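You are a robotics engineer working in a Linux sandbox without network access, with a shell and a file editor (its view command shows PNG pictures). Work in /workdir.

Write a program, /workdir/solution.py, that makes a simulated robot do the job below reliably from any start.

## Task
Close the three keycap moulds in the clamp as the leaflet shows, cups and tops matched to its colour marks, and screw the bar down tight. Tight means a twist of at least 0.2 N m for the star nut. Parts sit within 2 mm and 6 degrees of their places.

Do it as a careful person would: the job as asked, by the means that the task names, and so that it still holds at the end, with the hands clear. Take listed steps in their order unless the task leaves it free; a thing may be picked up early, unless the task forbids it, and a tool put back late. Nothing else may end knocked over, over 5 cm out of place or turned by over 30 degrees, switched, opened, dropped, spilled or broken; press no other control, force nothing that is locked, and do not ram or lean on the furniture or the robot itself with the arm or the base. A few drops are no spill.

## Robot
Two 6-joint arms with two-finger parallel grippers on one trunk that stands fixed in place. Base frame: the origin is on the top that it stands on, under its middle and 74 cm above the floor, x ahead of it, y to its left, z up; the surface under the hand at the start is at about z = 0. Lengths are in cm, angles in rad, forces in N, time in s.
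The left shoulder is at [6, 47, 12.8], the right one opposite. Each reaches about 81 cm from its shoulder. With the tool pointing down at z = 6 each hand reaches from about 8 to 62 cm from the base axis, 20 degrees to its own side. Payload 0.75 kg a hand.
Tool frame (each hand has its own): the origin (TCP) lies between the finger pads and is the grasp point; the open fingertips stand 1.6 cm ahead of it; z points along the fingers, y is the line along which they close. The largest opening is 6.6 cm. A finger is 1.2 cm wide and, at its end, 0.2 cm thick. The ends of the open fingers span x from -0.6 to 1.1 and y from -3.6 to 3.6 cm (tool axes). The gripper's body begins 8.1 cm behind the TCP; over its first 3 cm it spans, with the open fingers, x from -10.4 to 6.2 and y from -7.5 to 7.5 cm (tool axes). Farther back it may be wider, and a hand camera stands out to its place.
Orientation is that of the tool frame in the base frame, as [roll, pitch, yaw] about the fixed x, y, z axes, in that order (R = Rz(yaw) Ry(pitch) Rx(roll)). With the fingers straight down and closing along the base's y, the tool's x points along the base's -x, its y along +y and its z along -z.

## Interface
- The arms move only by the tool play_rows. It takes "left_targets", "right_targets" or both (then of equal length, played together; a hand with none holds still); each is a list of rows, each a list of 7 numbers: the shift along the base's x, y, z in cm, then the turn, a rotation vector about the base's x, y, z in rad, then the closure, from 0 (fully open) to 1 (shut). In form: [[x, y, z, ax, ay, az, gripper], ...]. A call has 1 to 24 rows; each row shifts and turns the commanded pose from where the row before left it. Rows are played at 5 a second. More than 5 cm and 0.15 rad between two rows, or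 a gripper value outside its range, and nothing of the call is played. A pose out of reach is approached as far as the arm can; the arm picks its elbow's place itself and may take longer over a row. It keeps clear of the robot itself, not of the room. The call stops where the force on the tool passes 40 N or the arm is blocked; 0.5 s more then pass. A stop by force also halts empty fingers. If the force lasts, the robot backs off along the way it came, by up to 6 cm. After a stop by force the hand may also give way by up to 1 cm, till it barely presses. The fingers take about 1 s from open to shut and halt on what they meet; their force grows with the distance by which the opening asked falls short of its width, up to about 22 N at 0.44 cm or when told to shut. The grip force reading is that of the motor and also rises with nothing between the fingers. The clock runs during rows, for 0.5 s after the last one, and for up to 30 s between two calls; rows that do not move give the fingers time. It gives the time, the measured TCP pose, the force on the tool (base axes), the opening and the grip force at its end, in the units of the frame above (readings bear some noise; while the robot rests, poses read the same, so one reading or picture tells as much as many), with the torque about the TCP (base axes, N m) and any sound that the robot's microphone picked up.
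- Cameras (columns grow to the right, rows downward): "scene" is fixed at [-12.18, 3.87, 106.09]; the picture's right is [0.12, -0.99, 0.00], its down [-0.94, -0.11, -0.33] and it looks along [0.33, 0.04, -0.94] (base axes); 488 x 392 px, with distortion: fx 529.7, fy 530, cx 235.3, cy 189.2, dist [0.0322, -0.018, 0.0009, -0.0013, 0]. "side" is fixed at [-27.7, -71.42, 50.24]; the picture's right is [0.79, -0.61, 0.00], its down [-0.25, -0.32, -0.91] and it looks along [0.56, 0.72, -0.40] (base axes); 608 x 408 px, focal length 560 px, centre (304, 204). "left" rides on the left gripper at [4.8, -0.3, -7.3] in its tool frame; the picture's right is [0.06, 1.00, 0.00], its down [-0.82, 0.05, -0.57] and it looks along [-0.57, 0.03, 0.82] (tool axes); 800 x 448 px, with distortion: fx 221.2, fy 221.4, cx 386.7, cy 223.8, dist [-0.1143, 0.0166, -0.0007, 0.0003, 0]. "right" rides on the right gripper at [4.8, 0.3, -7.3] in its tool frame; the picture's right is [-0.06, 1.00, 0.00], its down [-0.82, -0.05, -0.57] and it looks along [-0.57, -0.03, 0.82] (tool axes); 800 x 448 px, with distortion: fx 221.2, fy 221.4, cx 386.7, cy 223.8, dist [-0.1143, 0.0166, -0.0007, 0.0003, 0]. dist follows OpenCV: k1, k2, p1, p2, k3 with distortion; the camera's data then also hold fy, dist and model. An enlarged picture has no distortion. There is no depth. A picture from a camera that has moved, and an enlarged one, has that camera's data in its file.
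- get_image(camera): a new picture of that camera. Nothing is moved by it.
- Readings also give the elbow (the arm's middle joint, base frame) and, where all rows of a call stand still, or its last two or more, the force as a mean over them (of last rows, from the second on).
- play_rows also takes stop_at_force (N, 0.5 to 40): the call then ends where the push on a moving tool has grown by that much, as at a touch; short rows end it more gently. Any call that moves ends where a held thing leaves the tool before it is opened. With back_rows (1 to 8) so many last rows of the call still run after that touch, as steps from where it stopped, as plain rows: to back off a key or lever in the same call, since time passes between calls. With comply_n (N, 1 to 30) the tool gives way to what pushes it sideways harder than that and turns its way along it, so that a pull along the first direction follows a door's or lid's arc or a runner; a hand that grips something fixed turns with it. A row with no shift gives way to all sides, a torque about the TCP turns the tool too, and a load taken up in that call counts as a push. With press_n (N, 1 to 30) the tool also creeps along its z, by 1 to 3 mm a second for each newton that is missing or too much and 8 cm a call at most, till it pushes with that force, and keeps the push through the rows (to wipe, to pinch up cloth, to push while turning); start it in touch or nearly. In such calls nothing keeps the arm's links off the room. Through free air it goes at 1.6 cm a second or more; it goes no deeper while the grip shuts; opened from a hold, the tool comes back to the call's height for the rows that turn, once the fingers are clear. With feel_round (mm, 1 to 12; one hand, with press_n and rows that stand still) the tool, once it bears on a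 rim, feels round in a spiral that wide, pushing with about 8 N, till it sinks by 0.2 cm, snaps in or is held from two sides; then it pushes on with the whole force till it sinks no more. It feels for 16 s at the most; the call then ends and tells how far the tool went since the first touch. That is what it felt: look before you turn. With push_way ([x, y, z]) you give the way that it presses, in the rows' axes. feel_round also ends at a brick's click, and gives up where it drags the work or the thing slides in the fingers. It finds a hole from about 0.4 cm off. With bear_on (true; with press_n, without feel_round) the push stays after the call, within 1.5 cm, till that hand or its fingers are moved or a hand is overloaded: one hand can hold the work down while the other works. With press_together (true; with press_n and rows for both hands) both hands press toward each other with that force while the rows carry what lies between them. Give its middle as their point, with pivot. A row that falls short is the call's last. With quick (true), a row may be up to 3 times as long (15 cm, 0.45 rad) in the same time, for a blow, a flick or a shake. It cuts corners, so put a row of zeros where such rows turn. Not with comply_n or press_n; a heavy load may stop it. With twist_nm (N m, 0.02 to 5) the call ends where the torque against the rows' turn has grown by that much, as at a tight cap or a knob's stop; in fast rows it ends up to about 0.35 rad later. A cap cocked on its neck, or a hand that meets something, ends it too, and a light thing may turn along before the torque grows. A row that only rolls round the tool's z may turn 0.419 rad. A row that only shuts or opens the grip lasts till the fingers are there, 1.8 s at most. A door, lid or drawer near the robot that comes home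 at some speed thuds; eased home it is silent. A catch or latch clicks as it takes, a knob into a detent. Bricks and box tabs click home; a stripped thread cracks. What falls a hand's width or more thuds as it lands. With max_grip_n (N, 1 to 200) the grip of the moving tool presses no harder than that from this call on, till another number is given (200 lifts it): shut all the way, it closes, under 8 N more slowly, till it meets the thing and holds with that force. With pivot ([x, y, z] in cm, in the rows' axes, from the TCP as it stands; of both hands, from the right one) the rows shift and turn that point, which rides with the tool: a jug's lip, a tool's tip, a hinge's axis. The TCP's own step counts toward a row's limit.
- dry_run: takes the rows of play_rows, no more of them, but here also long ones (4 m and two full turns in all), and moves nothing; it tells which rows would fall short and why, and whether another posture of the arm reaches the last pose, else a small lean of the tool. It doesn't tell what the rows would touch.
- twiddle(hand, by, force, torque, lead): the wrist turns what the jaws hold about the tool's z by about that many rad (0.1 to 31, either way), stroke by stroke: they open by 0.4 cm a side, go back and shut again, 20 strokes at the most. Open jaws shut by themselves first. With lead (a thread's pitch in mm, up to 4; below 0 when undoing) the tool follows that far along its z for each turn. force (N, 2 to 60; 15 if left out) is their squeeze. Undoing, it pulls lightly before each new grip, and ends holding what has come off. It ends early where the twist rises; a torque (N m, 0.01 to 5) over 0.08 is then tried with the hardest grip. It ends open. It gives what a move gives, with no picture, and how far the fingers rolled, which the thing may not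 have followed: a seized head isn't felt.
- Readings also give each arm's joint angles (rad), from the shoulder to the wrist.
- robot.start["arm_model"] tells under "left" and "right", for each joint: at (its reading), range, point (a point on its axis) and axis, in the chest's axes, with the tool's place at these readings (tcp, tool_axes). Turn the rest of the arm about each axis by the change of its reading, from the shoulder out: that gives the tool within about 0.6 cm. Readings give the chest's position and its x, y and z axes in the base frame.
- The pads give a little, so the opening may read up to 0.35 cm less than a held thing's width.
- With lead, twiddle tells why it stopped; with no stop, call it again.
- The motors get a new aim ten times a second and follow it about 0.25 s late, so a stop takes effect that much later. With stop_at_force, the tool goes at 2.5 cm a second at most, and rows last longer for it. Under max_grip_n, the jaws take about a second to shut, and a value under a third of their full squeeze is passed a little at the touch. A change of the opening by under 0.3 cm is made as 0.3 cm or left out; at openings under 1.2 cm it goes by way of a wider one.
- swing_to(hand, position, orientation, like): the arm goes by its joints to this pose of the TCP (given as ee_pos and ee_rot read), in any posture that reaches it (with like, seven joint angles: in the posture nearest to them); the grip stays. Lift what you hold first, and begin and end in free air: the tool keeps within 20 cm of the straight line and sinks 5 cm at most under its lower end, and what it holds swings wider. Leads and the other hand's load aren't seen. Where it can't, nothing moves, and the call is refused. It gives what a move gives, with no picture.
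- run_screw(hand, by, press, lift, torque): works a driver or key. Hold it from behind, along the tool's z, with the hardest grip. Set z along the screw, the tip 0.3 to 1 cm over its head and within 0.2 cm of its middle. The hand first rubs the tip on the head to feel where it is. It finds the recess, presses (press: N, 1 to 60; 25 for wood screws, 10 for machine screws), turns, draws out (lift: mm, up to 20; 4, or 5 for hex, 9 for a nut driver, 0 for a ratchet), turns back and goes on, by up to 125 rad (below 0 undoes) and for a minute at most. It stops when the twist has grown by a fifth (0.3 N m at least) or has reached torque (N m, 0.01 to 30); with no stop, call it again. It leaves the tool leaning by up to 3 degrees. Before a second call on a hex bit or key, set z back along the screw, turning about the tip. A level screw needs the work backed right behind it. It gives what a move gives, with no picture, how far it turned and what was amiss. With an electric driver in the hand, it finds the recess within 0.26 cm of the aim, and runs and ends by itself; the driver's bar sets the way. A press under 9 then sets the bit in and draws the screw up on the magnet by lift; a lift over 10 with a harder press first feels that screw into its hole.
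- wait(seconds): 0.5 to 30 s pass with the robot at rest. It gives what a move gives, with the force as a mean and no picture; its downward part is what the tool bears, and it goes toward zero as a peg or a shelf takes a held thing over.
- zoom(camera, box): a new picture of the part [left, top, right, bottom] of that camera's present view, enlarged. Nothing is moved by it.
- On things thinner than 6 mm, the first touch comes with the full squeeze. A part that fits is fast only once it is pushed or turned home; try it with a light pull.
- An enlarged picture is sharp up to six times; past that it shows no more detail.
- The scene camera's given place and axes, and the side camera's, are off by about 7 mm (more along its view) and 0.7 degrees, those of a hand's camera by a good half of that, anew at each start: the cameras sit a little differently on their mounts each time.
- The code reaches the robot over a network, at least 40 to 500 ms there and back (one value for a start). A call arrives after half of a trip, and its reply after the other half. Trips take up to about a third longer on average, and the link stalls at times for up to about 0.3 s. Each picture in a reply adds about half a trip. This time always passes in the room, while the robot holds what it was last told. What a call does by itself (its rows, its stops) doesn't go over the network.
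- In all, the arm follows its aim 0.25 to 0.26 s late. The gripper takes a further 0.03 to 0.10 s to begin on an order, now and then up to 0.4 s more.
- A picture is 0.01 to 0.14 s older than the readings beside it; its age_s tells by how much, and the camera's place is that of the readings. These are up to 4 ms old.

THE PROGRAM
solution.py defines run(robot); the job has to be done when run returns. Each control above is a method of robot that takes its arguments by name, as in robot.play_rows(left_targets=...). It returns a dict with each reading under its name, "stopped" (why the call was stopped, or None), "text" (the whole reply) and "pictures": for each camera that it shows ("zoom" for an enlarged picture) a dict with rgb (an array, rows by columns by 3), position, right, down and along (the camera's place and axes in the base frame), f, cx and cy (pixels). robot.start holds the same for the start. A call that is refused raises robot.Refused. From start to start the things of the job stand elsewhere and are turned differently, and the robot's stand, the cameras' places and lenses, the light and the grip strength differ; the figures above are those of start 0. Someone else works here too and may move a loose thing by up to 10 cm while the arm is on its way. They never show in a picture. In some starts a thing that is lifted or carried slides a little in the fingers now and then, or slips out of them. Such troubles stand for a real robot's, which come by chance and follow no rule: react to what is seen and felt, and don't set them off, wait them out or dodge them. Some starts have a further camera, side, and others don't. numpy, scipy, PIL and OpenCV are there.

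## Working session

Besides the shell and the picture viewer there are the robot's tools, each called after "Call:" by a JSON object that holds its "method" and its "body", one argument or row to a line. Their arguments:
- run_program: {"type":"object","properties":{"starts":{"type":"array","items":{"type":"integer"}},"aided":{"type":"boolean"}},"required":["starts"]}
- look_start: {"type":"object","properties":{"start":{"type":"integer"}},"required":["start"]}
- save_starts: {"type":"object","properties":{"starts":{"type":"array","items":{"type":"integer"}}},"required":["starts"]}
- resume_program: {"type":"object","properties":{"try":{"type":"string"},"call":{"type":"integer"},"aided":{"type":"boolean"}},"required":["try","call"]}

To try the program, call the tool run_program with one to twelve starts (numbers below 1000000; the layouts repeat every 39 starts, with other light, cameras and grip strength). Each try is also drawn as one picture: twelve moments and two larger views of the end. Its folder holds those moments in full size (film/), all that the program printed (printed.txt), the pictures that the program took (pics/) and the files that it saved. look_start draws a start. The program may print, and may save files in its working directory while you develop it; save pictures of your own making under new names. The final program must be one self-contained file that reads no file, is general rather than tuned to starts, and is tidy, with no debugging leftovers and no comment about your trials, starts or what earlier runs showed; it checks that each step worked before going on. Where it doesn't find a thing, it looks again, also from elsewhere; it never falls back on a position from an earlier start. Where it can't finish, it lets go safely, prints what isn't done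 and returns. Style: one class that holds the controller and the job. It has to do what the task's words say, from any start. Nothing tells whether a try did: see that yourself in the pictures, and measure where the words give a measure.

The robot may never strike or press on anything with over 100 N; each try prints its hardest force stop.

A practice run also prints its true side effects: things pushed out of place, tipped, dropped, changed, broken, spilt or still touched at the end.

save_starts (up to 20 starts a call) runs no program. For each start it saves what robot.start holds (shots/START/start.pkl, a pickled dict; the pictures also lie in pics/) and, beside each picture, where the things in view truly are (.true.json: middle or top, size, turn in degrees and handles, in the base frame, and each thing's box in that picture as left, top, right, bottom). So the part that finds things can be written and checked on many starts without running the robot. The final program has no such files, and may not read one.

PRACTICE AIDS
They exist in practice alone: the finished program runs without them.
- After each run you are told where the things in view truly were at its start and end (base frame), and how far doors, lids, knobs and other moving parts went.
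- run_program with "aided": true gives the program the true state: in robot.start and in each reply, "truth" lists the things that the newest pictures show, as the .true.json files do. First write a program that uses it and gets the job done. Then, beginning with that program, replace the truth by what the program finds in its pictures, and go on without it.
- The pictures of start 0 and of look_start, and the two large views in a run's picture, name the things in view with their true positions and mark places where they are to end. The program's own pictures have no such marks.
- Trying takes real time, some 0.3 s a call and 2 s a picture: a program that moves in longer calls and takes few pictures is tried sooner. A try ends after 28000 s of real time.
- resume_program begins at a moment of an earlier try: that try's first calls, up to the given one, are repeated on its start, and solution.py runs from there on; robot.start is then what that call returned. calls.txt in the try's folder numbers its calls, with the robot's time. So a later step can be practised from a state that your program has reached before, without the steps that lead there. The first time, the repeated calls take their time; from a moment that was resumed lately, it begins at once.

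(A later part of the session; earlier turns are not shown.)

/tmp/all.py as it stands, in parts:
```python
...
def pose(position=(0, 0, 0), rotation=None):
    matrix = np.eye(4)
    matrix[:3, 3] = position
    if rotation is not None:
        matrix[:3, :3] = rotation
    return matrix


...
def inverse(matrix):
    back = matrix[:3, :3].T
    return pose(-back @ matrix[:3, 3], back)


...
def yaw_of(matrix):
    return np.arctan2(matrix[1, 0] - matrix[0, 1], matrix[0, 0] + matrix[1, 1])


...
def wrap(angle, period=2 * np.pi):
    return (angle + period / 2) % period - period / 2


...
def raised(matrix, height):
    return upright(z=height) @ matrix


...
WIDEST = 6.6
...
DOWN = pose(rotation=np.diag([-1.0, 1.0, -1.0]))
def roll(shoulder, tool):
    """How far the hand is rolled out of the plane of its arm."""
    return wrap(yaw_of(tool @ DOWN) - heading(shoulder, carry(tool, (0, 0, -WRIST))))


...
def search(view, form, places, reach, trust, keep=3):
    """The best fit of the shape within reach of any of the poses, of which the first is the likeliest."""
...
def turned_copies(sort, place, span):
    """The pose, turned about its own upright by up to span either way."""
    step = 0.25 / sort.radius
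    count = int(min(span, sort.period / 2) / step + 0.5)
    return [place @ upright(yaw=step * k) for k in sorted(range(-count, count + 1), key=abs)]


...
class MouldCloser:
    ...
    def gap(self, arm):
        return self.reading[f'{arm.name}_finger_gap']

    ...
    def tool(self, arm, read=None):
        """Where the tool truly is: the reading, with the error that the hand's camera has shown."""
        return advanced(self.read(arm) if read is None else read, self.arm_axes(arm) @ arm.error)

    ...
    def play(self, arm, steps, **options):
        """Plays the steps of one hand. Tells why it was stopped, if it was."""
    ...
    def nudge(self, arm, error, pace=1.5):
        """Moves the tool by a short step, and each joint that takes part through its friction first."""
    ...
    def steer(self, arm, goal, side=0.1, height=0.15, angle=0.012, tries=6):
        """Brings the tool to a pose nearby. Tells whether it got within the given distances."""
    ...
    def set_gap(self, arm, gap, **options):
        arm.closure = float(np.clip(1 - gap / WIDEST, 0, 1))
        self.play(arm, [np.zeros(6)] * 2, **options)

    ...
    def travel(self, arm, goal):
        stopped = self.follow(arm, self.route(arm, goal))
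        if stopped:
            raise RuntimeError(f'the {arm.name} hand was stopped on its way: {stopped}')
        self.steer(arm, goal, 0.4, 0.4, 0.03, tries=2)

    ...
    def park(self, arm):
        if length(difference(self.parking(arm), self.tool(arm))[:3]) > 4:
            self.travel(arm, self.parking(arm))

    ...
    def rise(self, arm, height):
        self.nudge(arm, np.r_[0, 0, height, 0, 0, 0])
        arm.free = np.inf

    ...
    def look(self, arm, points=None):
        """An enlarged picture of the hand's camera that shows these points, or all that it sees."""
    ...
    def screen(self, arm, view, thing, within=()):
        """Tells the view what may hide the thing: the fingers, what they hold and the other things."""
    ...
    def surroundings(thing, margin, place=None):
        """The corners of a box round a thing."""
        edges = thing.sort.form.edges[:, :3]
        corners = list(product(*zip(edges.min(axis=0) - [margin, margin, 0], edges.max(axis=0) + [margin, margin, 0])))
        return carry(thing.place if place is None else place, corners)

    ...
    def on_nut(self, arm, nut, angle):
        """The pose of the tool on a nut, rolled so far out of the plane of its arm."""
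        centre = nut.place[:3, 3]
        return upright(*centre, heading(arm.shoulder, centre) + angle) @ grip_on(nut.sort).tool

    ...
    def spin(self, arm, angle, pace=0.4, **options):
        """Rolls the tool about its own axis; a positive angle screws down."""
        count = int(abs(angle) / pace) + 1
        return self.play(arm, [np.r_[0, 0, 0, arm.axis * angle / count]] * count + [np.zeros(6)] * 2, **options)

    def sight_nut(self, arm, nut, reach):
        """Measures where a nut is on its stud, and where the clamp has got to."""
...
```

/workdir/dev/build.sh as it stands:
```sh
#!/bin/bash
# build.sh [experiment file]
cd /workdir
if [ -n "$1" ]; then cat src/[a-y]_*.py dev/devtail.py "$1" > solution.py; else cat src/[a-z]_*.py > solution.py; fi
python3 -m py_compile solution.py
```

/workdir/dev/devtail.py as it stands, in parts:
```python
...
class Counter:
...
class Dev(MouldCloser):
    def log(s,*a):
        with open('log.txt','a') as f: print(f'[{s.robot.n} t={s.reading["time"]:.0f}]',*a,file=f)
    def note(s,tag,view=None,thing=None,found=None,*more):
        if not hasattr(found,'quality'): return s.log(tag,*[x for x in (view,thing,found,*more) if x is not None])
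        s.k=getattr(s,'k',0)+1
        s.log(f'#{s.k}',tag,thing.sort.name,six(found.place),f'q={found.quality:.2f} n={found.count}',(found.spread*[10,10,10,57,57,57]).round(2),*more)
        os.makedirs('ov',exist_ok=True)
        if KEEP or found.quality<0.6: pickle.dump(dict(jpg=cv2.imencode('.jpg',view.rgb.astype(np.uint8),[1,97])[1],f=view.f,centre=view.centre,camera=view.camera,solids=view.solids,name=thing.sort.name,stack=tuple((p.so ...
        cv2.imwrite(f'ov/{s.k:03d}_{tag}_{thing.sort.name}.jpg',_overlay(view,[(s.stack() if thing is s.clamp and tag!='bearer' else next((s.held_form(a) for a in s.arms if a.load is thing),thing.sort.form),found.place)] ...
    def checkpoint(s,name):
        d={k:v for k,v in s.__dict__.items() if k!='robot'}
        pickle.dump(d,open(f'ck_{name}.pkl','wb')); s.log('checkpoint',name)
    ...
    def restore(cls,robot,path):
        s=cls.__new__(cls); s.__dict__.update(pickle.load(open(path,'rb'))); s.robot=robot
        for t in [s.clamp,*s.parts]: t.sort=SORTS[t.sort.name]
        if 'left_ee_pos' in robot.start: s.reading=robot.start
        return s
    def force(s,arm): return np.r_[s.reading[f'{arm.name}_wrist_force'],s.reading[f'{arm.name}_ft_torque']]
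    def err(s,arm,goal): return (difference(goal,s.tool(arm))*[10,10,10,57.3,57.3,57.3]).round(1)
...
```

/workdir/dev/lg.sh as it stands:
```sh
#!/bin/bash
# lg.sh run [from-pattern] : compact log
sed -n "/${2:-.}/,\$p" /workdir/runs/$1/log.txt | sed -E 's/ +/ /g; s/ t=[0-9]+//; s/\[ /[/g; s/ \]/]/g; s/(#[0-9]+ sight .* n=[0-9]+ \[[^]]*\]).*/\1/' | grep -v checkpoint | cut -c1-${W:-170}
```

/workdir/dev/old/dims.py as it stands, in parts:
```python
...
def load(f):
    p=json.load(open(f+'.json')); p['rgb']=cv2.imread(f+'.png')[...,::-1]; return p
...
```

```bash
cd /workdir && cat runs/027_start0/printed.txt | cut -c1-700; ls runs/034_start2 runs/034_start2/ov; grep -h '"name": "star nut"' -A0 shots/0/pics/*scene*.true.json | head -2; python3 - <<'E'
import json
T=json.load(open('/workdir/shots/0/pics/000_scene.true.json'))
print({k:v for k,v in T.items() if k!='things'})
for t in T['things']:
    if t['name'] in ('star nut','mould clamp'): print(t)
E
```

```text
[  23.4    -8.91    7.88 -135.07  118.92    0.12] [ 0.9   1.    5.2  -0.15  0.07 -0.02]
70s [  23.42   -8.66    6.31 -148.54 -100.24    1.02] [ 0.8   1.8   0.9  -0.06 -0.02  0.11] 6.59 None ['left_mean force', 'right_mean force', 'fingers rolled', 'strokes'] right_elbow: [12.37, -33.59, 39.6]
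chest position: [0.0, -0.0, 12.8]
chest axes: [[1.0, 0.0, 0.0], [0.0, 1.0, 0.0], [0.0, 0.0, 1.0]]
fingers rolled: 6.318
strokes: 5
nut [  23.41   -8.91    4.99   -0.76    1.88 -141.77] 0.34129488278393666
46s [  23.68   -8.86    7.06   24.38 -177.04    0.14] [ 0.3  -1.    4.5  -0.06  0.02 -0.01] 2.7 the grip shut on nothing ['left_mean force', 'right_mean force', 'fingers rolled', 'strokes'] 0]]
fingers rolled: 0.0
strokes: 0
stopped: the grip shut on nothing
nut [23.43 -8.91  6.03 -0.16  0.69 50.67] 0.8125100137896508
75s [  22.89   -8.49    5.42 -115.94 -135.39    2.83] [ 0.6   0.5   0.4  -0.02  0.03 -0.08] 6.59 the twist at the wrist rose to the torque asked for ['left_mean force', 'right_mean force', 'fingers rolled', 'strokes'] 0]]
fingers rolled: 1.937
strokes: 4
stopped: the twist at the wrist rose to the torque asked for
nut [ 22.3   -8.34   3.64  -1.74   2.42 -82.87] 0.3936295366183949
41s [  22.18   -8.06    4.   -135.11 -114.07    5.76] [-2.4  -2.8   1.9   0.09  0.1   0.15] 3.88 the grip shut on nothing ['left_mean force', 'right_mean force', 'fingers rolled', 'strokes'] 0]]
fingers rolled: 0.0
strokes: 0
stopped: the grip shut on nothing
nut [  22.07   -7.99    2.17   -3.81    4.06 -100.04] 0.11730084738352571
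runs/034_start2:
calls.txt
ck_grip902.pkl
ck_grip940.pkl
film
film.png
log.txt
ov
pics
printed.txt
solution.py

runs/034_start2/ov:
185_sight_clamp.jpg
186_nut_nut.jpg
187_sight_clamp.jpg
188_nut_nut.jpg
{"time_s": 0.0, "things": [{"name": "mould clamp", "centre": [22.4, 1.2, 3.5], "size": [23.0, 7.0, 7.0], "yaw": -83.0, "tilt": 0, "foot_top_z": [0.0, 7.0], "box": [210, 177, 321, 210]}, {"name": "mould cup", "centre": [14.8, 19.9, 1.4], "size": [3.6, 4.8, 2.8], "yaw": 65.0, "tilt": 0, "foot_top_z": [0.0, 2.8], "box": [157, 203, 185, 233]}, {"name": "mould cup", "centre": [25.2, 21.3, 1.4], "size": [3.6, 4.8, 2.8], "yaw": 45.0, "tilt": 0, "foot_top_z": [0.0, 2.8], "box": [157, 156, 186, 184]}, {"name": "mould cup", "centre": [30.7, 34.8, 1.4], "size": [3.6, 4.8, 2.8], "yaw": 29.0, "tilt": 0, "foot_top_z": [0.0, 2.8], "box": [104, 128, 128, 153]}, {"name": "stem core", "centre": [8.3, -0.5, 1.2], "size": [2.4, 2.4, 2.3], "yaw": 116.0, "tilt": 0, "foot_top_z": [0.0, 2.3], "box": [260, 253, 275, 268]}, {"name": "stem core", "centre": [6.0, 11.1, 1.2], "size": [2.4, 2.4, 2.3], "yaw": 48.0, "tilt": 0, "foot_top_z": [0.0, 2.3], "box": [200, 257, 216, 273]}, {"name": "stem core", "centre": [13.4, -16.3, 1.2], "size": [2.4, 2.4, 2.3], "yaw": 111.0, "tilt": 0, "foot_top_z": [0.0, 2.3], "box": [338, 237, 353, 251]}, {"name": "mould top", "centre": [13.9, -25.1, 0.8], "size": [3.6, 4.8, 1.6], "yaw": -84.0, "tilt": 0, "foot_top_z": [0.0, 1.6], "box": [379, 235, 400, 259]}, {"name": "mould top", "centre": [39.1, -17.4, 0.8], "size": [3.6, 4.8, 1.6], "yaw": -39.0, "tilt": 0, "foot_top_z": [0.0, 1.6], "box": [342, 116, 370, 144]}, {"name": "mould top", "centre": [23.4, -16.9, 0.8], "size": [3.6, 4.8, 1.6], "yaw": -98.0, "tilt": 0, "foot_top_z": [0.0, 1.6], "box": [340, 184, 362, 212]},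 {"name": "pressure bar", "centre": [32.6, 6.7, 0.5], "size": [22.6, 3.0, 1.0], "yaw": -92.0, "tilt": 0, "foot_top_z": [0.0, 1.0], "box": [191, 133, 296, 161]}, {"name": "star nut", "centre": [12.1, 8.0, 0.7], "size": [2.8, 2.8, 1.3], "yaw": 99.0, "tilt": 0, "foot_top_z": [0.0, 1.3], "box": [220, 231, 234, 244]}, {"name": "star nut", "centre": [43.6, -30.4, 0.7], "size": [2.8, 2.8, 1.3], "yaw": -6.0, "tilt": 0, "foot_top_z": [0.0, 1.3], "box": [409, 111, 423, 125]}, {"name": "mould leaflet", "centre": [47.8, 19.9, 13.3], "size": [42.0, 19.3, 26.5], "yaw": -94.0, "tilt": 0, "foot_top_z": [0.0, 26.5], "box": [79, -16, 302, 132]}, {"name": "green t-shirt", "centre": [69.6, -30.0, 0.2], "corners": [[60.9, -9.1, 0.3], [60.9, -50.9, 0.3], [87.8, -43.4, 0.5], [87.9, -16.5, 0.2]], "top_z": 0.8, "own_corners": [[87.9, -16.5, 0.2], [87.8, -43.4, 0.5], [60.9, -50.9, 0.3], [60.9, -9.1, 0.3]], "lies_open": 1.0, "neck": [53.6, -30.0, 0.2], "box": [321, -16, 472, 87]}, {"name": "volume knob", "centre": [34.2, 45.1, 0.8], "size": [1.9, 1.9, 1.6], "yaw": -90.0, "tilt": 0, "foot_top_z": [0.0, 1.6]}]}
{'time_s': 0.0}
{'name': 'mould clamp', 'centre': [22.4, 1.2, 3.5], 'size': [23.0, 7.0, 7.0], 'yaw': -83.0, 'tilt': 0, 'foot_top_z': [0.0, 7.0], 'box': [210, 177, 321, 210]}
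{'name': 'star nut', 'centre': [12.1, 8.0, 0.7], 'size': [2.8, 2.8, 1.3], 'yaw': 99.0, 'tilt': 0, 'foot_top_z': [0.0, 1.3], 'box': [220, 231, 234, 244]}
{'name': 'star nut', 'centre': [43.6, -30.4, 0.7], 'size': [2.8, 2.8, 1.3], 'yaw': -6.0, 'tilt': 0, 'foot_top_z': [0.0, 1.3], 'box': [409, 111, 423, 125]}
```

View /workdir/runs/034_start2/ov/188_nut_nut.jpg

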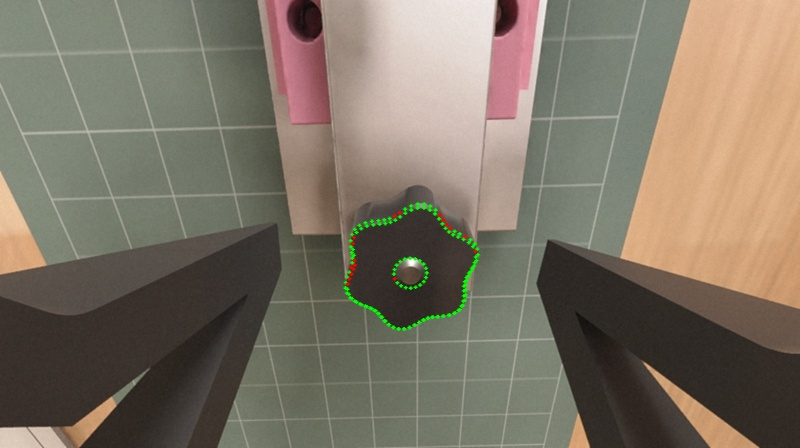

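```bash
cd /workdir && cat > dev/x17.py <<'E'
def tru(s):
    T=s.robot.get_image(camera='scene')['truth']
    s.log('   ',[(t['centre'],t['yaw'],t['tilt']) for t in T if t['name'] in('star nut','mould clamp','pressure bar')])
def run(robot):
    s=Dev.restore(Counter(robot),'/workdir/runs/034_start2/ck_grip940.pkl'); s.robot.n=973
    arm=s.arms[0]
    s.set_gap(arm,5.5); s.rise(arm,4); s.park(arm); tru(s)
    nut=s.nuts[1] if s.nuts[1].place[1,3]<0 else s.nuts[0]
    arm=s.arms[1]
    s.travel(arm, raised(s.on_nut(arm, nut, 2.6), 3))
    s.set_gap(arm, WIDEST)
    s.sight_nut(arm, nut, 2.0)
    s.steer(arm, raised(s.on_nut(arm, nut, 2.6), 1.5), 0.3, 0.3, 0.02, tries=2)
    for stroke in range(4):
        s.sight_nut(arm, nut, 0.8)
        goal = raised(s.on_nut(arm, nut, roll(arm.shoulder, s.tool(arm))),0.1)
        s.steer(arm, goal, 0.06, 0.12, 0.01)
        s.log('pre',s.err(arm,goal))
        s.set_gap(arm, 0)
        s.checkpoint(f'grip{s.robot.n}')
        for k in range(6):
            st=s.spin(arm,0.85,pace=0.08,twist_nm=0.25)
            s.log(k,round(roll(arm.shoulder,s.tool(arm)),3),s.gap(arm),s.force(arm),(s.tool(arm)-goal)[:3,3], s.reading['text'][-200:] if st or 'sound' in s.reading['text'] else '')
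            tru(s)
            if st: return
        s.set_gap(arm,5.5)
        s.spin(arm,roll(arm.shoulder,s.tool(arm))-2.6)
E
dev/build.sh dev/x17.py; tail -1 runs/034_start2/calls.txt
```

```text
973 1462.5 s get_image
```

Call:
{"method": "resume_program", "body": {
  "try": "034_start2",
  "call": 973,
  "aided": true
}}

```text
start 2: the program ran to its end; ended at 1617 s after 75 calls; force stops 0; side effects: cast nut is still touched; picture: runs/035_start2/film.png
truly, at the start (base frame, cm): mould clamp middle [25.0, 0.0, 3.5], turned -90.0 degrees; mould cup middle [16.7, 2.7, 1.4], turned 105.0 degrees; mould cup middle [26.9, 16.7, 1.4], turned -115.0 degrees; mould cup middle [34.5, 13.7, 1.4], turned 100.0 degrees; stem core middle [22.8, 33.4, 1.2], turned -81.0 degrees; stem core middle [28.3, -25.0, 1.2], turned -143.0 degrees; stem core middle [8.6, -12.5, 1.2], turned 39.0 degrees; mould top middle [17.4, -20.1, 0.8], turned -114.0 degrees; mould top middle [8.8, -3.4, 0.8], turned -171.0 degrees; mould top middle [17.6, 13.2, 0.8], turned 2.0 degrees; pressure bar middle [35.0, -7.0, 0.5], turned 88.0 degrees; star nut middle [31.7, 32.0, 0.7], turned 106.0 degrees; star nut middle [21.2, -26.9, 0.7], turned 98.0 degrees; mould leaflet middle [50.5, 15.6, 13.3], turned -84.0 degrees; volume knob middle [34.2, 45.1, 0.8], turned -90.0 degrees; pad keycap middle [29.4, 45.1, 0.6], turned -88.0 degrees
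truly, at the end (base frame, cm): mould clamp middle [24.7, -0.2, 3.5], turned -91.0 degrees; mould cup middle [24.7, -0.3, 2.2], turned 89.0 degrees; mould cup middle [24.5, -6.3, 2.2], turned 89.0 degrees; mould cup middle [24.8, 5.7, 2.2], turned 89.0 degrees; mould top middle [24.5, -6.3, 3.8], turned -91.0 degrees; mould top middle [24.9, 5.8, 3.8], turned 89.0 degrees; mould top middle [24.7, -0.2, 3.8], turned -91.0 degrees; pressure bar middle [24.6, -0.2, 5.1], turned 89.0 degrees; star nut middle [24.9, 10.0, 6.2], turned -10.0 degrees; star nut middle [24.5, -10.4, 6.2], turned 148.0 degrees; pad switch middle [19.8, 54.7, 0.8], turned -91.0 degrees; pad switch middle [24.6, 54.7, 0.8], turned -84.0 degrees; pad switch middle [19.8, 59.5, 0.8], turned -96.0 degrees; pad switch middle [24.6, 59.5, 0.8], turned -89.0 degrees; pad switch middle [19.8, 49.9, 0.8], turned -86.0 degrees; pad switch middle [24.6, 49.9, 0.8], turned -92.0 degrees
```

```bash
cd /workdir && W=300 dev/lg.sh 035_start2; grep checkpoint runs/035_start2/log.txt
```

```text
[979] [([24.6, 0.0, 3.5], -90.0, 0), ([24.6, 0.0, 5.2], 90.0, 1), ([24.7, 10.2, 6.2], -11.0, 1), ([24.6, -10.2, 6.4], 109.0, 0)]
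[984] #189 sight clamp [24.56 -0.45 -0.02 -0.42 -0.44 90.41] q=0.79 n=416 [0.2 0.18 0.43 0.31 0.17 0.14]
[984] #190 nut nut [24.52 -10.68 5.61 0.29 0.13 109.75] q=0.81 n=196 [0.32 0.26 0.67 0.82 0.78 1.] REL [-0.03 0.02 -0.49 0.23 -0.14 -0.]
[987] #191 sight clamp [24.47 -0.48 -0. -0.08 0.16 90.36] q=0.76 n=422 [0.2 0.17 0.39 0.26 0.2 0.14]
[987] #192 nut nut [24.54 -10.69 5.63 0.26 0.11 109.82] q=0.82 n=196 [0.31 0.23 0.58 0.8 0.76 0.98] REL [-0.02 0.02 -0.47 0.21 -0.13 -0.]
[993] pre [1.8 1.1 2.4 0.8 -0.3 -0.2]
[995] 0 1.739 2.62 [1.7 3.5 0.1 -0.12 0.15 0.09] [-0.241 0.165 -0.247] 
[996] [([24.6, -0.1, 3.5], -90.0, 0), ([24.6, 0.0, 5.2], 90.0, 1), ([24.7, 10.2, 6.2], -11.0, 1), ([24.5, -10.3, 6.4], 60.0, 0)]
[997] 1 0.894 2.62 [1.5 2.4 0.5 0.24 0.09 0.22] [-0.291 0.195 -0.247] 
[998] [([24.5, -0.2, 3.5], -91.0, 0), ([24.5, -0.1, 5.2], 89.0, 1), ([24.7, 10.0, 6.2], -12.0, 1), ([24.3, -10.4, 6.4], 12.0, 0)]
[999] 2 0.046 2.62 [2.4 1.7 -0.2 0.43 0.09 0.26] [-0.331 0.075 -0.257] 
[1000] [([24.4, -0.3, 3.5], -92.0, 0), ([24.4, -0.3, 5.2], 88.0, 1), ([24.8, 9.9, 6.2], -13.0, 0), ([24.0, -10.5, 6.4], -37.0, 0)]
[1001] 3 -0.795 2.62 [0. -1.2 -0.9 0.27 -0.06 0.18] [-0.221 -0.095 -0.277] 
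[1002] [([24.4, -0.4, 3.5], -92.0, 0), ([24.3, -0.3, 5.1], 88.0, 0), ([24.8, 9.8, 6.2], -13.0, 0), ([24.0, -10.5, 6.4], -86.0, 0)]
[1003] 4 -1.655 2.65 [-0.3 -2.5 5.6 0.1 0.05 0.09] [-0.251 -0.375 -0.317] 
[1004] [([24.4, -0.4, 3.5], -92.0, 0), ([24.3, -0.3, 5.1], 88.0, 0), ([24.8, 9.8, 6.2], -13.0, 0), ([24.0, -10.5, 6.4], -135.0, 0)]
[1005] 5 -2.501 2.62 [-0.2 -1. 6.9 -0.12 0.33 0.06] [-0.451 -0.475 -0.327] 
[1006] [([24.4, -0.4, 3.5], -92.0, 0), ([24.3, -0.3, 5.1], 88.0, 0), ([24.8, 9.8, 6.2], -13.0, 0), ([24.0, -10.5, 6.4], 176.0, 0)]
[1009] #193 sight clamp [24.21 -0.79 -0. 0.13 0.12 88.56] q=0.79 n=441 [0.18 0.18 0.36 0.27 0.19 0.14]
[1009] #194 nut nut [23.97 -11.01 5.6 0.2 -0.06 116.59] q=0.82 n=154 [0.55 0.35 0.7 0.89 0.92 1.27] REL [-0.01 0.01 -0.5 0.04 -0.17 0.]
[1015] pre [0.9 0.1 0. 0.5 -0.2 0.1]
[1017] 0 1.743 2.67 [-1.1 1.5 -1. -0.14 0.03 0.23] [-0.186 0.128 0.116] 
[1018] [([24.3, -0.4, 3.5], -93.0, 0), ([24.2, -0.3, 5.1], 87.0, 0), ([24.8, 9.8, 6.2], -12.0, 0), ([23.8, -10.5, 6.3], 128.0, 0)]
[1019] 1 0.898 2.69 [-2. -2.4 -2.4 0.19 -0.04 0.33] [-0.486 0.168 0.146] 
[1020] [([24.1, -0.4, 3.5], -94.0, 0), ([24.1, -0.3, 5.1], 86.0, 0), ([24.8, 9.8, 6.2], -13.0, 0), ([23.5, -10.6, 6.3], 81.0, 0)]
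[1021] 2 0.048 2.6 [-1.8 -1.7 0.8 0.06 0.03 0.33] [-0.516 -0.002 0.146] 
[1022] [([24.1, -0.4, 3.5], -94.0, 0), ([24.1, -0.3, 5.1], 86.0, 0), ([24.8, 9.8, 6.2], -13.0, 0), ([23.4, -10.6, 6.3], 51.0, 0)]
[1023] 3 -0.796 2.6 [-2.4 -2.3 -1.1 0.13 0.02 0.37] [-0.596 0.018 0.156] 
[1024] [([24.1, -0.4, 3.5], -94.0, 0), ([24.1, -0.3, 5.1], 86.0, 0), ([24.8, 9.8, 6.2], -13.0, 0), ([23.4, -10.6, 6.3], 5.0, 0)]
[1025] 4 -1.649 2.62 [-2.1 -1.5 -1.3 -0.02 0.14 0.39] [-0.666 0.128 0.156] 
[1026] [([24.1, -0.4, 3.5], -94.0, 0), ([24.0, -0.3, 5.1], 86.0, 0), ([24.8, 9.8, 6.2], -13.0, 0), ([23.4, -10.6, 6.3], -43.0, 0)]
[1027] 5 -2.493 2.62 [-0.6 2.1 0.3 -0.09 -0.14 0.46] [-0.606 0.198 0.146] 
[1028] [([24.1, -0.4, 3.5], -94.0, 0), ([24.0, -0.3, 5.1], 86.0, 0), ([24.8, 9.8, 6.2], -14.0, 0), ([23.3, -10.6, 6.3], -88.0, 0)]
[1031] #195 sight clamp [23.97 -0.84 0.05 -0.11 -0.33 86.53] q=0.76 n=389 [0.22 0.21 0.43 0.31 0.23 0.16]
[1031] #196 nut nut [23.34 -11.03 5.53 0.14 0.16 93.55] q=0.79 n=159 [0.61 0.36 0.81 0.93 0.96 1.33] REL [0.01 -0.03 -0.57 0.19 0.01 0.]
[1037] pre [0.1 0.3 1.8 0.6 -0.1 -0.2]
[1039] 0 1.753 2.69 [-1.8 -1.2 -0.3 0.33 -0.16 0.14] [-0.044 0.097 -0.261] 
[1040] [([24.1, -0.4, 3.5], -94.0, 0), ([24.0, -0.3, 5.1], 86.0, 0), ([24.8, 9.8, 6.2], -14.0, 0), ([23.3, -10.6, 6.3], -135.0, 0)]
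[1041] 1 0.905 2.69 [-1.1 0.8 0.8 0.22 -0.29 0.18] [0.006 0.137 -0.281] 
[1042] [([24.1, -0.4, 3.5], -94.0, 0), ([24.0, -0.3, 5.1], 86.0, 0), ([24.8, 9.8, 6.2], -14.0, 0), ([23.3, -10.6, 6.3], 178.0, 0)]
[1043] 2 0.068 2.6 [-0.8 -2.4 1.6 0.05 -0.1 0.43] [-0.034 -0.113 -0.291] 
[1044] [([24.1, -0.4, 3.5], -94.0, 0), ([24.0, -0.3, 5.1], 86.0, 0), ([24.8, 9.8, 6.2], -14.0, 0), ([23.3, -10.6, 6.2], 145.0, 0)]
[1045] 3 -0.798 2.21 [-7.7 -6.7 7.2 -0.24 -0.02 0.15] [-1.014 -0.283 -0.351] 
[1046] [([24.1, -0.4, 3.5], -94.0, 0), ([24.0, -0.3, 5.1], 86.0, 0), ([24.8, 9.8, 6.2], -14.0, 0), ([23.3, -10.6, 6.2], 145.0, 0)]
[1047] stopped stopped in row 3 (right hand): the held thing left the tool; the commanded pose is now the measured one 0.0 [-0.7 -0.3 0.3 0.06 -0.04 -0.09]
[1047] 4 -0.969 0.0 [-0.7 -0.3 0.3 0.06 -0.04 -0.09] [-0.714 -0.263 -0.411] st position: [0.01, 0.01, 12.79]
chest axes: [[1.0, 0.0, 0.0], [0.0, 1.0, 0.0], [0.0, 0.0, 1.0]]
stopped in row 3 (right hand): the held thing left the tool; the commanded pose is now the measured one
[1048] [([24.7, -0.2, 3.5], -91.0, 0), ([24.6, -0.2, 5.1], 89.0, 0), ([24.9, 10.0, 6.2], -10.0, 0), ([24.5, -10.4, 6.2], 148.0, 0)]
[994 t=1500] checkpoint grip994
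[1016 t=1546] checkpoint grip1016
[1038 t=1594] checkpoint grip1038
```

```bash
cd /workdir && cat > dev/x18.py <<'E'
PRESS=1.2; TW=0.45
def tru(s):
    T=s.robot.get_image(camera='scene')['truth']
    s.log('   ',[(t['centre'],t['yaw'],t['tilt']) for t in T if t['name'] in('star nut','mould clamp','pressure bar')])
def run(robot):
    s=Dev.restore(Counter(robot),'/workdir/runs/035_start2/ck_grip1038.pkl'); s.robot.n=1038
    nut=s.nuts[1] if s.nuts[1].place[1,3]<0 else s.nuts[0]
    arm=s.arms[1]
    for stroke in range(3):
        s.set_gap(arm,5.5)
        s.spin(arm,roll(arm.shoulder,s.tool(arm))-2.0)
        s.nudge(arm,np.r_[0,0,0.5,0,0,0])
        s.sight_nut(arm, nut, 0.8)
        goal = raised(s.on_nut(arm, nut, roll(arm.shoulder, s.tool(arm))),0.15)@pose((-0.34,0,0))
        s.steer(arm, goal, 0.06, 0.12, 0.01)
        s.log('pre',s.err(arm,goal),s.force(arm))
        s.set_gap(arm, 0)
        s.log('shut',s.err(arm,goal),s.gap(arm),s.force(arm)); tru(s)
        s.play(arm,[np.r_[0,0,-PRESS/3,0,0,0]]*3+[np.zeros(6)]*2)
        s.log('pressed',s.err(arm,goal),s.gap(arm),s.force(arm)); tru(s)
        piv=[float(v) for v in (nut.place[:3,3]-s.tool(arm)[:3,3])*[1,1,0]]
        st=s.play(arm,[np.r_[0,0,0,arm.axis*0.14]]*22+[np.zeros(6)]*2,twist_nm=TW,pivot=piv)
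        s.log(round(roll(arm.shoulder,s.tool(arm)),3),s.gap(arm),s.force(arm),(s.tool(arm)-goal)[:3,3], s.reading['text'][-200:] if st or 'sound' in s.reading['text'] else '')
        tru(s)
        if not st: s.play(arm,[np.r_[0,0,PRESS/3,0,0,0]]*3+[np.zeros(6)]*2)
    s.set_gap(arm,5.5); tru(s)
E
dev/build.sh dev/x18.py
```

```text
(no output)
```

Call:
{"method": "resume_program", "body": {
  "try": "035_start2",
  "call": 1038,
  "aided": true
}}

```text
start 2: the program ran to its end; ended at 1661 s after 45 calls; force stops 0; side effects: none; picture: runs/036_start2/film.png
truly, at the start (base frame, cm): mould clamp middle [25.0, 0.0, 3.5], turned -90.0 degrees; mould cup middle [16.7, 2.7, 1.4], turned 105.0 degrees; mould cup middle [26.9, 16.7, 1.4], turned -115.0 degrees; mould cup middle [34.5, 13.7, 1.4], turned 100.0 degrees; stem core middle [22.8, 33.4, 1.2], turned -81.0 degrees; stem core middle [28.3, -25.0, 1.2], turned -143.0 degrees; stem core middle [8.6, -12.5, 1.2], turned 39.0 degrees; mould top middle [17.4, -20.1, 0.8], turned -114.0 degrees; mould top middle [8.8, -3.4, 0.8], turned -171.0 degrees; mould top middle [17.6, 13.2, 0.8], turned 2.0 degrees; pressure bar middle [35.0, -7.0, 0.5], turned 88.0 degrees; star nut middle [31.7, 32.0, 0.7], turned 106.0 degrees; star nut middle [21.2, -26.9, 0.7], turned 98.0 degrees; mould leaflet middle [50.5, 15.6, 13.3], turned -84.0 degrees; volume knob middle [34.2, 45.1, 0.8], turned -90.0 degrees; pad keycap middle [29.4, 45.1, 0.6], turned -88.0 degrees
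truly, at the end (base frame, cm): mould clamp middle [23.8, -0.6, 3.5], turned -96.0 degrees; mould cup middle [23.8, -0.6, 2.2], turned 84.0 degrees; mould cup middle [23.2, -6.6, 2.2], turned 84.0 degrees; mould cup middle [24.5, 5.4, 2.2], turned 85.0 degrees; mould top middle [23.2, -6.6, 3.8], turned -96.0 degrees; mould top middle [24.5, 5.4, 3.8], turned 85.0 degrees; mould top middle [23.9, -0.6, 3.8], turned -96.0 degrees; pressure bar middle [23.8, -0.5, 5.1], turned 84.0 degrees; star nut middle [24.8, 9.6, 6.2], turned -15.0 degrees; star nut middle [22.9, -10.7, 6.3], turned 147.0 degrees; pad switch middle [19.8, 54.7, 0.8], turned -91.0 degrees; pad switch middle [24.6, 54.7, 0.8], turned -84.0 degrees; pad switch middle [19.8, 49.9, 0.8], turned -86.0 degrees; pad switch middle [24.6, 49.9, 0.8], turned -92.0 degrees; pad keycap middle [29.4, 54.7, 0.6], turned -89.0 degrees; pad keycap middle [29.4, 49.9, 0.6], turned -95.0 degrees
```

```bash
cd /workdir && W=300 dev/lg.sh $(ls runs | tail -1); ls runs | tail -1
```

```text
[1042] #197 sight clamp [23.82 -0.83 -0.06 0.45 0.38 86.68] q=0.75 n=485 [0.11 0.17 0.38 0.23 0.17 0.1]
[1042] #198 nut nut [23.29 -11. 5.56 0.13 0.2 92.79] q=0.83 n=168 [0.45 0.18 0.57 0.83 0.83 0.93] REL [0.03 0.01 -0.54 0.21 0.04 0.]
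[1045] pre [0.2 0.1 0.5 0.2 0.1 -0.] [0.2 2.3 -1.1 0.07 0. 0.04]
[1046] shut [0.2 -0.6 0.4 -0. 0.2 0.] 2.67 [1.6 6.3 0.1 -0.32 0.09 0.05]
[1047] [([24.1, -0.4, 3.5], -94.0, 0), ([24.0, -0.3, 5.1], 86.0, 0), ([24.8, 9.8, 6.2], -13.0, 0), ([23.3, -10.6, 6.3], -88.0, 0)]
[1048] pressed [0.3 -0.4 0.7 -0.8 0.7 0.] 2.69 [-1.4 -1.6 12.4 -0.5 0.08 0.05]
[1049] [([24.1, -0.4, 3.5], -94.0, 0), ([24.0, -0.3, 5.1], 86.0, 0), ([24.8, 9.8, 6.2], -13.0, 0), ([23.3, -10.6, 6.3], -88.0, 0)]
[1050] -1.051 2.65 [2. 2. 8.3 -0.09 -0.06 0.54] [1.165 0.05 -0.241] 
[1051] [([24.1, -0.4, 3.5], -94.0, 0), ([24.0, -0.3, 5.1], 86.0, 0), ([24.8, 9.8, 6.2], -13.0, 0), ([23.3, -10.6, 6.2], 145.0, 0)]
[1056] #199 sight clamp [23.69 -1. 0.02 0.12 -0.08 85.33] q=0.78 n=498 [0.13 0.15 0.38 0.21 0.18 0.1]
[1056] #200 nut nut [22.83 -11.14 5.53 -0.08 0.25 84.67] q=0.85 n=159 [0.52 0.16 0.59 0.74 0.8 0.96] REL [0.04 0.04 -0.57 0.1 0.21 0.]
[1061] pre [0.3 0.4 -0.8 0.2 -0. 0.1] [-1. -4.4 -0.1 -0.02 0.07 0.1]
[1062] shut [0.2 -0.6 -0.1 0.2 -0.2 -0.] 2.69 [-0.9 -3.9 -0.1 0.19 -0.02 0.04]
[1063] [([23.8, -0.6, 3.5], -96.0, 0), ([23.8, -0.5, 5.1], 84.0, 0), ([24.8, 9.6, 6.2], -15.0, 0), ([22.9, -10.7, 6.3], 144.0, 0)]
[1064] pressed [0.2 -0.6 0.1 -0. -0. -0.] 2.69 [-2.9 -6.1 19.6 -0.36 0.09 -0.01]
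[1065] [([23.8, -0.6, 3.5], -96.0, 0), ([23.8, -0.5, 5.1], 84.0, 0), ([24.8, 9.6, 6.2], -15.0, 0), ([22.9, -10.7, 6.2], 144.0, 0)]
[1066] stopped stopped in row 4 (right hand): the torque grew by the amount asked; the commanded pose is now the measured one 2.65 [-0.2 -2.4 -0.4 -0.08 -0.02 -0.16]
[1066] 1.575 2.65 [-0.2 -2.4 -0.4 -0.08 -0.02 -0.16] [0.182 0.169 -0.341] tion: [0.01, 0.01, 12.79]
chest axes: [[1.0, 0.0, 0.0], [0.0, 1.0, 0.0], [0.0, 0.0, 1.0]]
stopped in row 4 (right hand): the torque grew by the amount asked; the commanded pose is now the measured one
[1067] [([23.8, -0.6, 3.5], -96.0, 0), ([23.8, -0.5, 5.1], 84.0, 0), ([24.8, 9.6, 6.2], -15.0, 0), ([22.9, -10.7, 6.3], 146.0, 0)]
[1071] #201 sight clamp [23.72 -1.01 -0. -0.07 -0.3 85.31] q=0.78 n=452 [0.12 0.17 0.39 0.22 0.16 0.09]
[1071] #202 nut nut [22.86 -11.14 5.56 0.04 0.34 86.39] q=0.86 n=167 [0.41 0.17 0.53 0.81 0.82 0.85] REL [0.06 -0. -0.54 0.24 0.2 0.]
[1075] pre [-0.5 0.1 0.9 -0.1 -0.3 0.4] [-1.8 -4.4 0.6 -0.1 0.01 -0.02]
[1076] shut [-1. -0.6 1.4 0.2 -0.3 0.4] 2.69 [-1.6 -6.4 -0.3 0.29 -0.04 0.]
[1077] [([23.8, -0.6, 3.5], -96.0, 0), ([23.8, -0.5, 5.1], 84.0, 0), ([24.8, 9.6, 6.2], -15.0, 0), ([22.9, -10.7, 6.2], 146.0, 0)]
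[1078] pressed [-1. -0.6 1.5 -0. -0. 0.4] 2.69 [-3.5 -7.6 20. -0.46 0.1 -0.07]
[1079] [([23.8, -0.6, 3.5], -96.0, 0), ([23.8, -0.5, 5.1], 84.0, 0), ([24.8, 9.6, 6.2], -15.0, 0), ([22.9, -10.7, 6.2], 146.0, 0)]
[1080] stopped stopped in row 10 (right hand): the torque grew by the amount asked; the commanded pose is now the measured one 2.23 [0.5 0.3 4.3 -0.1 -0.1 -0.08]
[1080] 0.775 2.23 [0.5 0.3 4.3 -0.1 -0.1 -0.08] [0.763 -0.986 -0.521] .01, 0.01, 12.79]
chest axes: [[1.0, 0.0, 0.0001], [0.0, 1.0, 0.0], [-0.0001, 0.0, 1.0]]
stopped in row 10 (right hand): the torque grew by the amount asked; the commanded pose is now the measured one
[1081] [([23.8, -0.6, 3.5], -96.0, 0), ([23.8, -0.5, 5.1], 84.0, 0), ([24.8, 9.6, 6.2], -15.0, 0), ([22.9, -10.7, 6.2], 147.0, 0)]
[1083] [([23.8, -0.6, 3.5], -96.0, 0), ([23.8, -0.5, 5.1], 84.0, 0), ([24.8, 9.6, 6.2], -15.0, 0), ([22.9, -10.7, 6.3], 147.0, 0)]
036_start2
```

```bash
cd /workdir && cat > dev/x19.py <<'E'
PRESS=0.5
def tru(s):
    T=s.robot.get_image(camera='scene')['truth']
    return [(t['centre'],t['yaw']) for t in T if t['name'] in('mould clamp',) or t['name']=='star nut' and t['centre'][1]<0]
def run(robot):
    s=Dev.restore(Counter(robot),'/workdir/runs/035_start2/ck_grip1038.pkl'); s.robot.n=1038
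    nut=s.nuts[1] if s.nuts[1].place[1,3]<0 else s.nuts[0]
    arm=s.arms[1]
    for stroke in range(3):
        s.set_gap(arm,5.5)
        s.spin(arm,roll(arm.shoulder,s.tool(arm))-2.0+0.2*stroke)
        s.nudge(arm,np.r_[0,0,0.5,0,0,0])
        s.sight_nut(arm, nut, 0.8)
        goal = raised(s.on_nut(arm, nut, roll(arm.shoulder, s.tool(arm))),0.15)@pose((-0.34,0,0))
        s.steer(arm, goal, 0.06, 0.12, 0.01)
        s.set_gap(arm, 0)
        s.play(arm,[np.r_[0,0,-PRESS/2,0,0,0]]*2+[np.zeros(6)]*2)
        s.log('pressed',s.err(arm,goal),s.gap(arm),s.force(arm),s.reading['right_finger_force'],tru(s))
        hold=inverse(s.tool(arm))@nut.place; h0=None
        for k in range(12):
            step=0.1 if stroke or k else 1.9
            piv=[float(v) for v in ((s.tool(arm)@hold)[:3,3]-s.tool(arm)[:3,3])*[1,1,0]]
            n=int(step/0.14)+1
            s.play(arm,[np.r_[0,0,0,arm.axis*step/n]]*n,pivot=piv)
            v=s.screen(arm,s.look(arm,s.surroundings(nut,0.8)),nut)
            f=search(v,nut.sort.form,turned_copies(nut.sort,s.tool(arm)@hold,0.2),0.3,(0.3,0.3,0.1,0.02,0.02,0.5))
            hold=inverse(s.tool(arm))@f.place
            if h0 is None: h0=hold
            slip=-wrap(yaw_of(hold@DOWN)-yaw_of(h0@DOWN),np.pi/3)
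            s.log(k,round(roll(arm.shoulder,s.tool(arm)),3),s.gap(arm),s.force(arm),(s.tool(arm)-goal)[:3,3],f'q={f.quality:.2f} slip={slip:.2f}',hold[:3,3],tru(s))
            if abs(slip)>0.4: break
        s.note('nut',v,nut,f)
    s.set_gap(arm,5.5); s.log(tru(s))
E
dev/build.sh dev/x19.py
```

```text
(no output)
```

Call:
{"method": "resume_program", "body": {
  "try": "035_start2",
  "call": 1038,
  "aided": true
}}

```text
start 2: the program ran to its end; ended at 1696 s after 104 calls; force stops 0; side effects: none; picture: runs/037_start2/film.png
truly, at the start (base frame, cm): mould clamp middle [25.0, 0.0, 3.5], turned -90.0 degrees; mould cup middle [16.7, 2.7, 1.4], turned 105.0 degrees; mould cup middle [26.9, 16.7, 1.4], turned -115.0 degrees; mould cup middle [34.5, 13.7, 1.4], turned 100.0 degrees; stem core middle [22.8, 33.4, 1.2], turned -81.0 degrees; stem core middle [28.3, -25.0, 1.2], turned -143.0 degrees; stem core middle [8.6, -12.5, 1.2], turned 39.0 degrees; mould top middle [17.4, -20.1, 0.8], turned -114.0 degrees; mould top middle [8.8, -3.4, 0.8], turned -171.0 degrees; mould top middle [17.6, 13.2, 0.8], turned 2.0 degrees; pressure bar middle [35.0, -7.0, 0.5], turned 88.0 degrees; star nut middle [31.7, 32.0, 0.7], turned 106.0 degrees; star nut middle [21.2, -26.9, 0.7], turned 98.0 degrees; mould leaflet middle [50.5, 15.6, 13.3], turned -84.0 degrees; volume knob middle [34.2, 45.1, 0.8], turned -90.0 degrees; pad keycap middle [29.4, 45.1, 0.6], turned -88.0 degrees
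truly, at the end (base frame, cm): mould clamp middle [24.0, -0.7, 3.5], turned -96.0 degrees; mould cup middle [24.0, -0.7, 2.2], turned 84.0 degrees; mould cup middle [23.4, -6.7, 2.2], turned 84.0 degrees; mould cup middle [24.7, 5.2, 2.2], turned 84.0 degrees; mould top middle [23.4, -6.7, 3.8], turned -96.0 degrees; mould top middle [24.7, 5.3, 3.8], turned 84.0 degrees; mould top middle [24.0, -0.7, 3.8], turned -96.0 degrees; pressure bar middle [24.0, -0.6, 5.1], turned 84.0 degrees; star nut middle [25.1, 9.5, 6.2], turned -15.0 degrees; star nut middle [23.0, -10.8, 6.3], turned 144.0 degrees; pad switch middle [19.8, 54.7, 0.8], turned -91.0 degrees; pad switch middle [24.6, 54.7, 0.8], turned -84.0 degrees; pad switch middle [19.8, 59.5, 0.8], turned -96.0 degrees; pad switch middle [24.6, 59.5, 0.8], turned -89.0 degrees; pad switch middle [19.8, 49.9, 0.8], turned -86.0 degrees; pad switch middle [24.6, 49.9, 0.8], turned -92.0 degrees
```

```bash
cd /workdir && W=300 dev/lg.sh $(ls runs | tail -1); ls runs | tail -1
```

```text
[1042] #197 sight clamp [23.82 -0.83 -0.06 0.5 0.32 86.68] q=0.76 n=485 [0.11 0.17 0.4 0.23 0.16 0.1]
[1042] #198 nut nut [23.29 -11. 5.56 0.13 0.27 92.85] q=0.83 n=168 [0.45 0.18 0.58 0.84 0.83 0.94] REL [0.04 0.01 -0.54 0.25 0.08 0.]
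[1050] pressed [-0. -0.2 0.5 -0.2 0.4 0.] 2.67 [1.4 4. 3.3 0.14 0.09 0.04] 33.6 [([24.1, -0.4, 3.5], -94.0), ([23.3, -10.6, 6.3], -88.0)]
[1053] 0 0.113 2.6 [-2.5 -6. 1.6 -0.06 -0.08 0.37] [0.191 -0.107 -0.054] q=0.82 slip=-0.00 [-0.026 0.061 2.139] [([24.0, -0.6, 3.5], -95.0), ([23.1, -10.7, 6.3], -153.0)]
[1056] 1 0.007 2.6 [-3.3 -4.5 2. -0.19 -0.22 0.09] [0.191 -0.107 -0.064] q=0.81 slip=0.01 [-0.034 0.044 2.131] [([24.0, -0.6, 3.5], -95.0), ([23.1, -10.7, 6.3], -159.0)]
[1059] 2 -0.104 2.6 [-3.6 -3.3 1.7 -0.04 0.01 0.08] [0.201 -0.107 -0.064] q=0.82 slip=0.01 [-0.019 0.038 2.127] [([24.0, -0.6, 3.5], -95.0), ([23.1, -10.7, 6.3], -165.0)]
[1062] 3 -0.2 2.6 [-2. -5.5 2.8 -0.05 0.1 0.06] [0.201 -0.107 -0.064] q=0.81 slip=0.01 [-0.026 0.057 2.12] [([24.0, -0.6, 3.5], -95.0), ([23.1, -10.7, 6.3], -171.0)]
[1065] 4 -0.292 2.6 [-2.2 -4.9 3.1 -0.21 -0.14 0.15] [0.201 -0.107 -0.064] q=0.83 slip=0.01 [-0.044 0.036 2.143] [([24.0, -0.6, 3.5], -95.0), ([23.1, -10.7, 6.3], -176.0)]
[1068] 5 -0.401 2.6 [-3.6 -6.2 1.4 0.12 0.1 0.08] [0.201 -0.107 -0.064] q=0.83 slip=0.01 [-0.038 0.032 2.132] [([24.0, -0.6, 3.5], -95.0), ([23.1, -10.7, 6.3], 178.0)]
[1071] 6 -0.498 2.6 [-3.9 -5.6 1.3 0.09 0.13 0.12] [0.201 -0.107 -0.064] q=0.81 slip=0.00 [-0.032 0.027 2.116] [([24.0, -0.6, 3.5], -95.0), ([23.1, -10.7, 6.3], 172.0)]
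[1074] 7 -0.592 2.6 [-2.6 -5.1 1.3 -0.11 -0.09 0.16] [0.211 -0.107 -0.074] q=0.82 slip=0.00 [-0.051 0.015 2.123] [([24.0, -0.6, 3.5], -95.0), ([23.1, -10.7, 6.3], 167.0)]
[1077] 8 -0.693 2.6 [-3.4 -4.5 2.2 0.1 0.02 0.24] [0.211 -0.107 -0.074] q=0.81 slip=-0.00 [-0.024 0.012 2.14] [([24.0, -0.6, 3.5], -95.0), ([23.1, -10.7, 6.3], 161.0)]
[1080] 9 -0.793 2.6 [-1.6 -1.3 2.6 -0.1 0.07 0.26] [0.211 -0.117 -0.074] q=0.81 slip=-0.00 [-0.038 0.017 2.117] [([24.0, -0.6, 3.5], -95.0), ([23.1, -10.7, 6.2], 155.0)]
[1083] 10 -0.885 2.6 [-3.1 -6.6 1.5 -0.04 -0.19 0.29] [0.211 -0.117 -0.074] q=0.79 slip=-0.00 [-0.046 0.011 2.141] [([24.0, -0.6, 3.5], -95.0), ([23.1, -10.7, 6.2], 149.0)]
[1086] 11 -0.992 2.6 [-0.8 -2.4 1. -0.1 0.05 0.31] [0.221 -0.117 -0.074] q=0.79 slip=0.01 [-0.036 0.012 2.111] [([24.0, -0.6, 3.5], -95.0), ([23.1, -10.7, 6.2], 144.0)]
[1086] #199 nut nut [23.19 -11.09 5.52 -0.85 0.03 -95.08] q=0.79 n=147 [0.27 0.11 0.32 0.53 0.53 0.46]
[1090] #200 sight clamp [23.89 -1.06 -0.02 -0.19 -0.01 85.52] q=0.78 n=646 [0.09 0.16 0.31 0.19 0.16 0.08]
[1090] #201 nut nut [23.05 -11.17 5.52 0.01 0.18 85.31] q=0.85 n=166 [0.49 0.2 0.61 0.83 0.87 1.03] REL [0.04 0.03 -0.58 0.12 0.12 0.]
[1096] pressed [-0.1 -0.5 0.3 -0. 0.1 0.1] 2.65 [0.3 2.9 4.5 0. -0.02 0.03] 32.4 [([24.0, -0.6, 3.5], -95.0), ([23.1, -10.8, 6.2], 144.0)]
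[1099] 0 1.69 2.62 [0.8 2.4 5.3 -0.18 -0.02 0.37] [0.107 0.037 -0.047] q=0.79 slip=-0.00 [0.228 0.072 2.105] [([24.0, -0.6, 3.5], -95.0), ([23.1, -10.8, 6.2], 144.0)]
[1102] 1 1.597 2.65 [1.6 2.4 1.1 -0.13 0.01 0.61] [0.117 0.067 -0.047] q=0.82 slip=0.09 [0.243 0.088 2.111] [([24.0, -0.6, 3.5], -95.0), ([23.1, -10.8, 6.2], 144.0)]
[1105] 2 1.496 2.67 [0.7 3.3 0.2 -0.14 0.03 0.52] [0.107 0.097 -0.037] q=0.84 slip=0.19 [0.246 0.073 2.122] [([24.0, -0.6, 3.5], -95.0), ([23.1, -10.8, 6.2], 144.0)]
[1108] 3 1.392 2.69 [0.3 1.2 2.4 -0.06 -0.01 0.43] [0.117 0.117 -0.037] q=0.83 slip=0.30 [0.274 0.036 2.13] [([24.0, -0.6, 3.5], -95.0), ([23.1, -10.8, 6.3], 144.0)]
[1111] 4 1.286 2.69 [2.1 2.6 0.8 -0.12 0.06 0.39] [0.137 0.147 -0.027] q=0.83 slip=0.40 [0.27 0.061 2.147] [([24.0, -0.6, 3.5], -95.0), ([23.1, -10.8, 6.3], 144.0)]
[1111] #202 nut nut [23.05 -11.14 5.5 -0.51 -0.03 84.84] q=0.83 n=168 [0.22 0.19 0.33 0.55 0.63 0.55]
[1115] #203 sight clamp [23.85 -1.05 -0.01 -0.27 -0.07 85.5] q=0.70 n=862 [0.09 0.17 0.3 0.17 0.18 0.06]
[1115] #204 nut nut [23.02 -11.16 5.49 -0.14 0.04 85.08] q=0.86 n=170 [0.42 0.25 0.62 0.83 0.9 1.03] REL [0.04 0.01 -0.61 -0.07 0.12 -0.]
[1122] pressed [-0. -0.6 0.6 -0.3 0.2 0.] 2.62 [1.6 3.9 3.5 -0.24 0.14 0.18] 33.2 [([24.0, -0.6, 3.5], -95.0), ([23.1, -10.8, 6.2], 144.0)]
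[1125] 0 1.507 2.67 [2.1 3.8 4.6 -0.22 0.06 0.52] [0.01 0.092 -0.088] q=0.84 slip=-0.00 [0.404 0.06 2.081] [([24.0, -0.6, 3.5], -95.0), ([23.1, -10.8, 6.2], 144.0)]
[1128] 1 1.405 2.69 [0.5 2.8 1. -0.17 0.02 0.48] [0.03 0.132 -0.088] q=0.82 slip=0.10 [0.414 0.056 2.07] [([24.0, -0.6, 3.5], -95.0), ([23.1, -10.8, 6.2], 144.0)]
[1131] 2 1.299 2.69 [0.9 2.5 -0.2 -0.19 0.03 0.4] [0.05 0.162 -0.058] q=0.83 slip=0.21 [0.396 0.051 2.071] [([24.0, -0.6, 3.5], -95.0), ([23.1, -10.8, 6.2], 144.0)]
[1134] 3 1.196 2.65 [1.8 3.3 -1.2 -0.22 0.04 0.32] [0.08 0.202 -0.048] q=0.82 slip=0.31 [0.431 0.068 2.103] [([24.0, -0.6, 3.5], -95.0), ([23.1, -10.8, 6.3], 144.0)]
[1137] 4 1.107 2.62 [-1.2 0.3 -1.1 0.07 0.01 0.54] [0.03 0.322 -0.058] q=0.83 slip=0.40 [0.565 0.08 2.098] [([24.0, -0.6, 3.5], -95.0), ([23.1, -10.8, 6.3], 144.0)]
[1140] 5 1.009 2.65 [0.4 2.7 0.6 -0.06 0.1 0.71] [-0.05 0.372 -0.068] q=0.83 slip=0.49 [0.634 0.054 2.086] [([24.0, -0.7, 3.5], -96.0), ([23.0, -10.8, 6.3], 144.0)]
[1140] #205 nut nut [22.98 -11.17 5.48 0.02 0.26 84.46] q=0.83 n=158 [0.19 0.22 0.34 0.55 0.67 0.58]
[1142] [([24.0, -0.7, 3.5], -96.0), ([23.0, -10.8, 6.3], 144.0)]
037_start2
```

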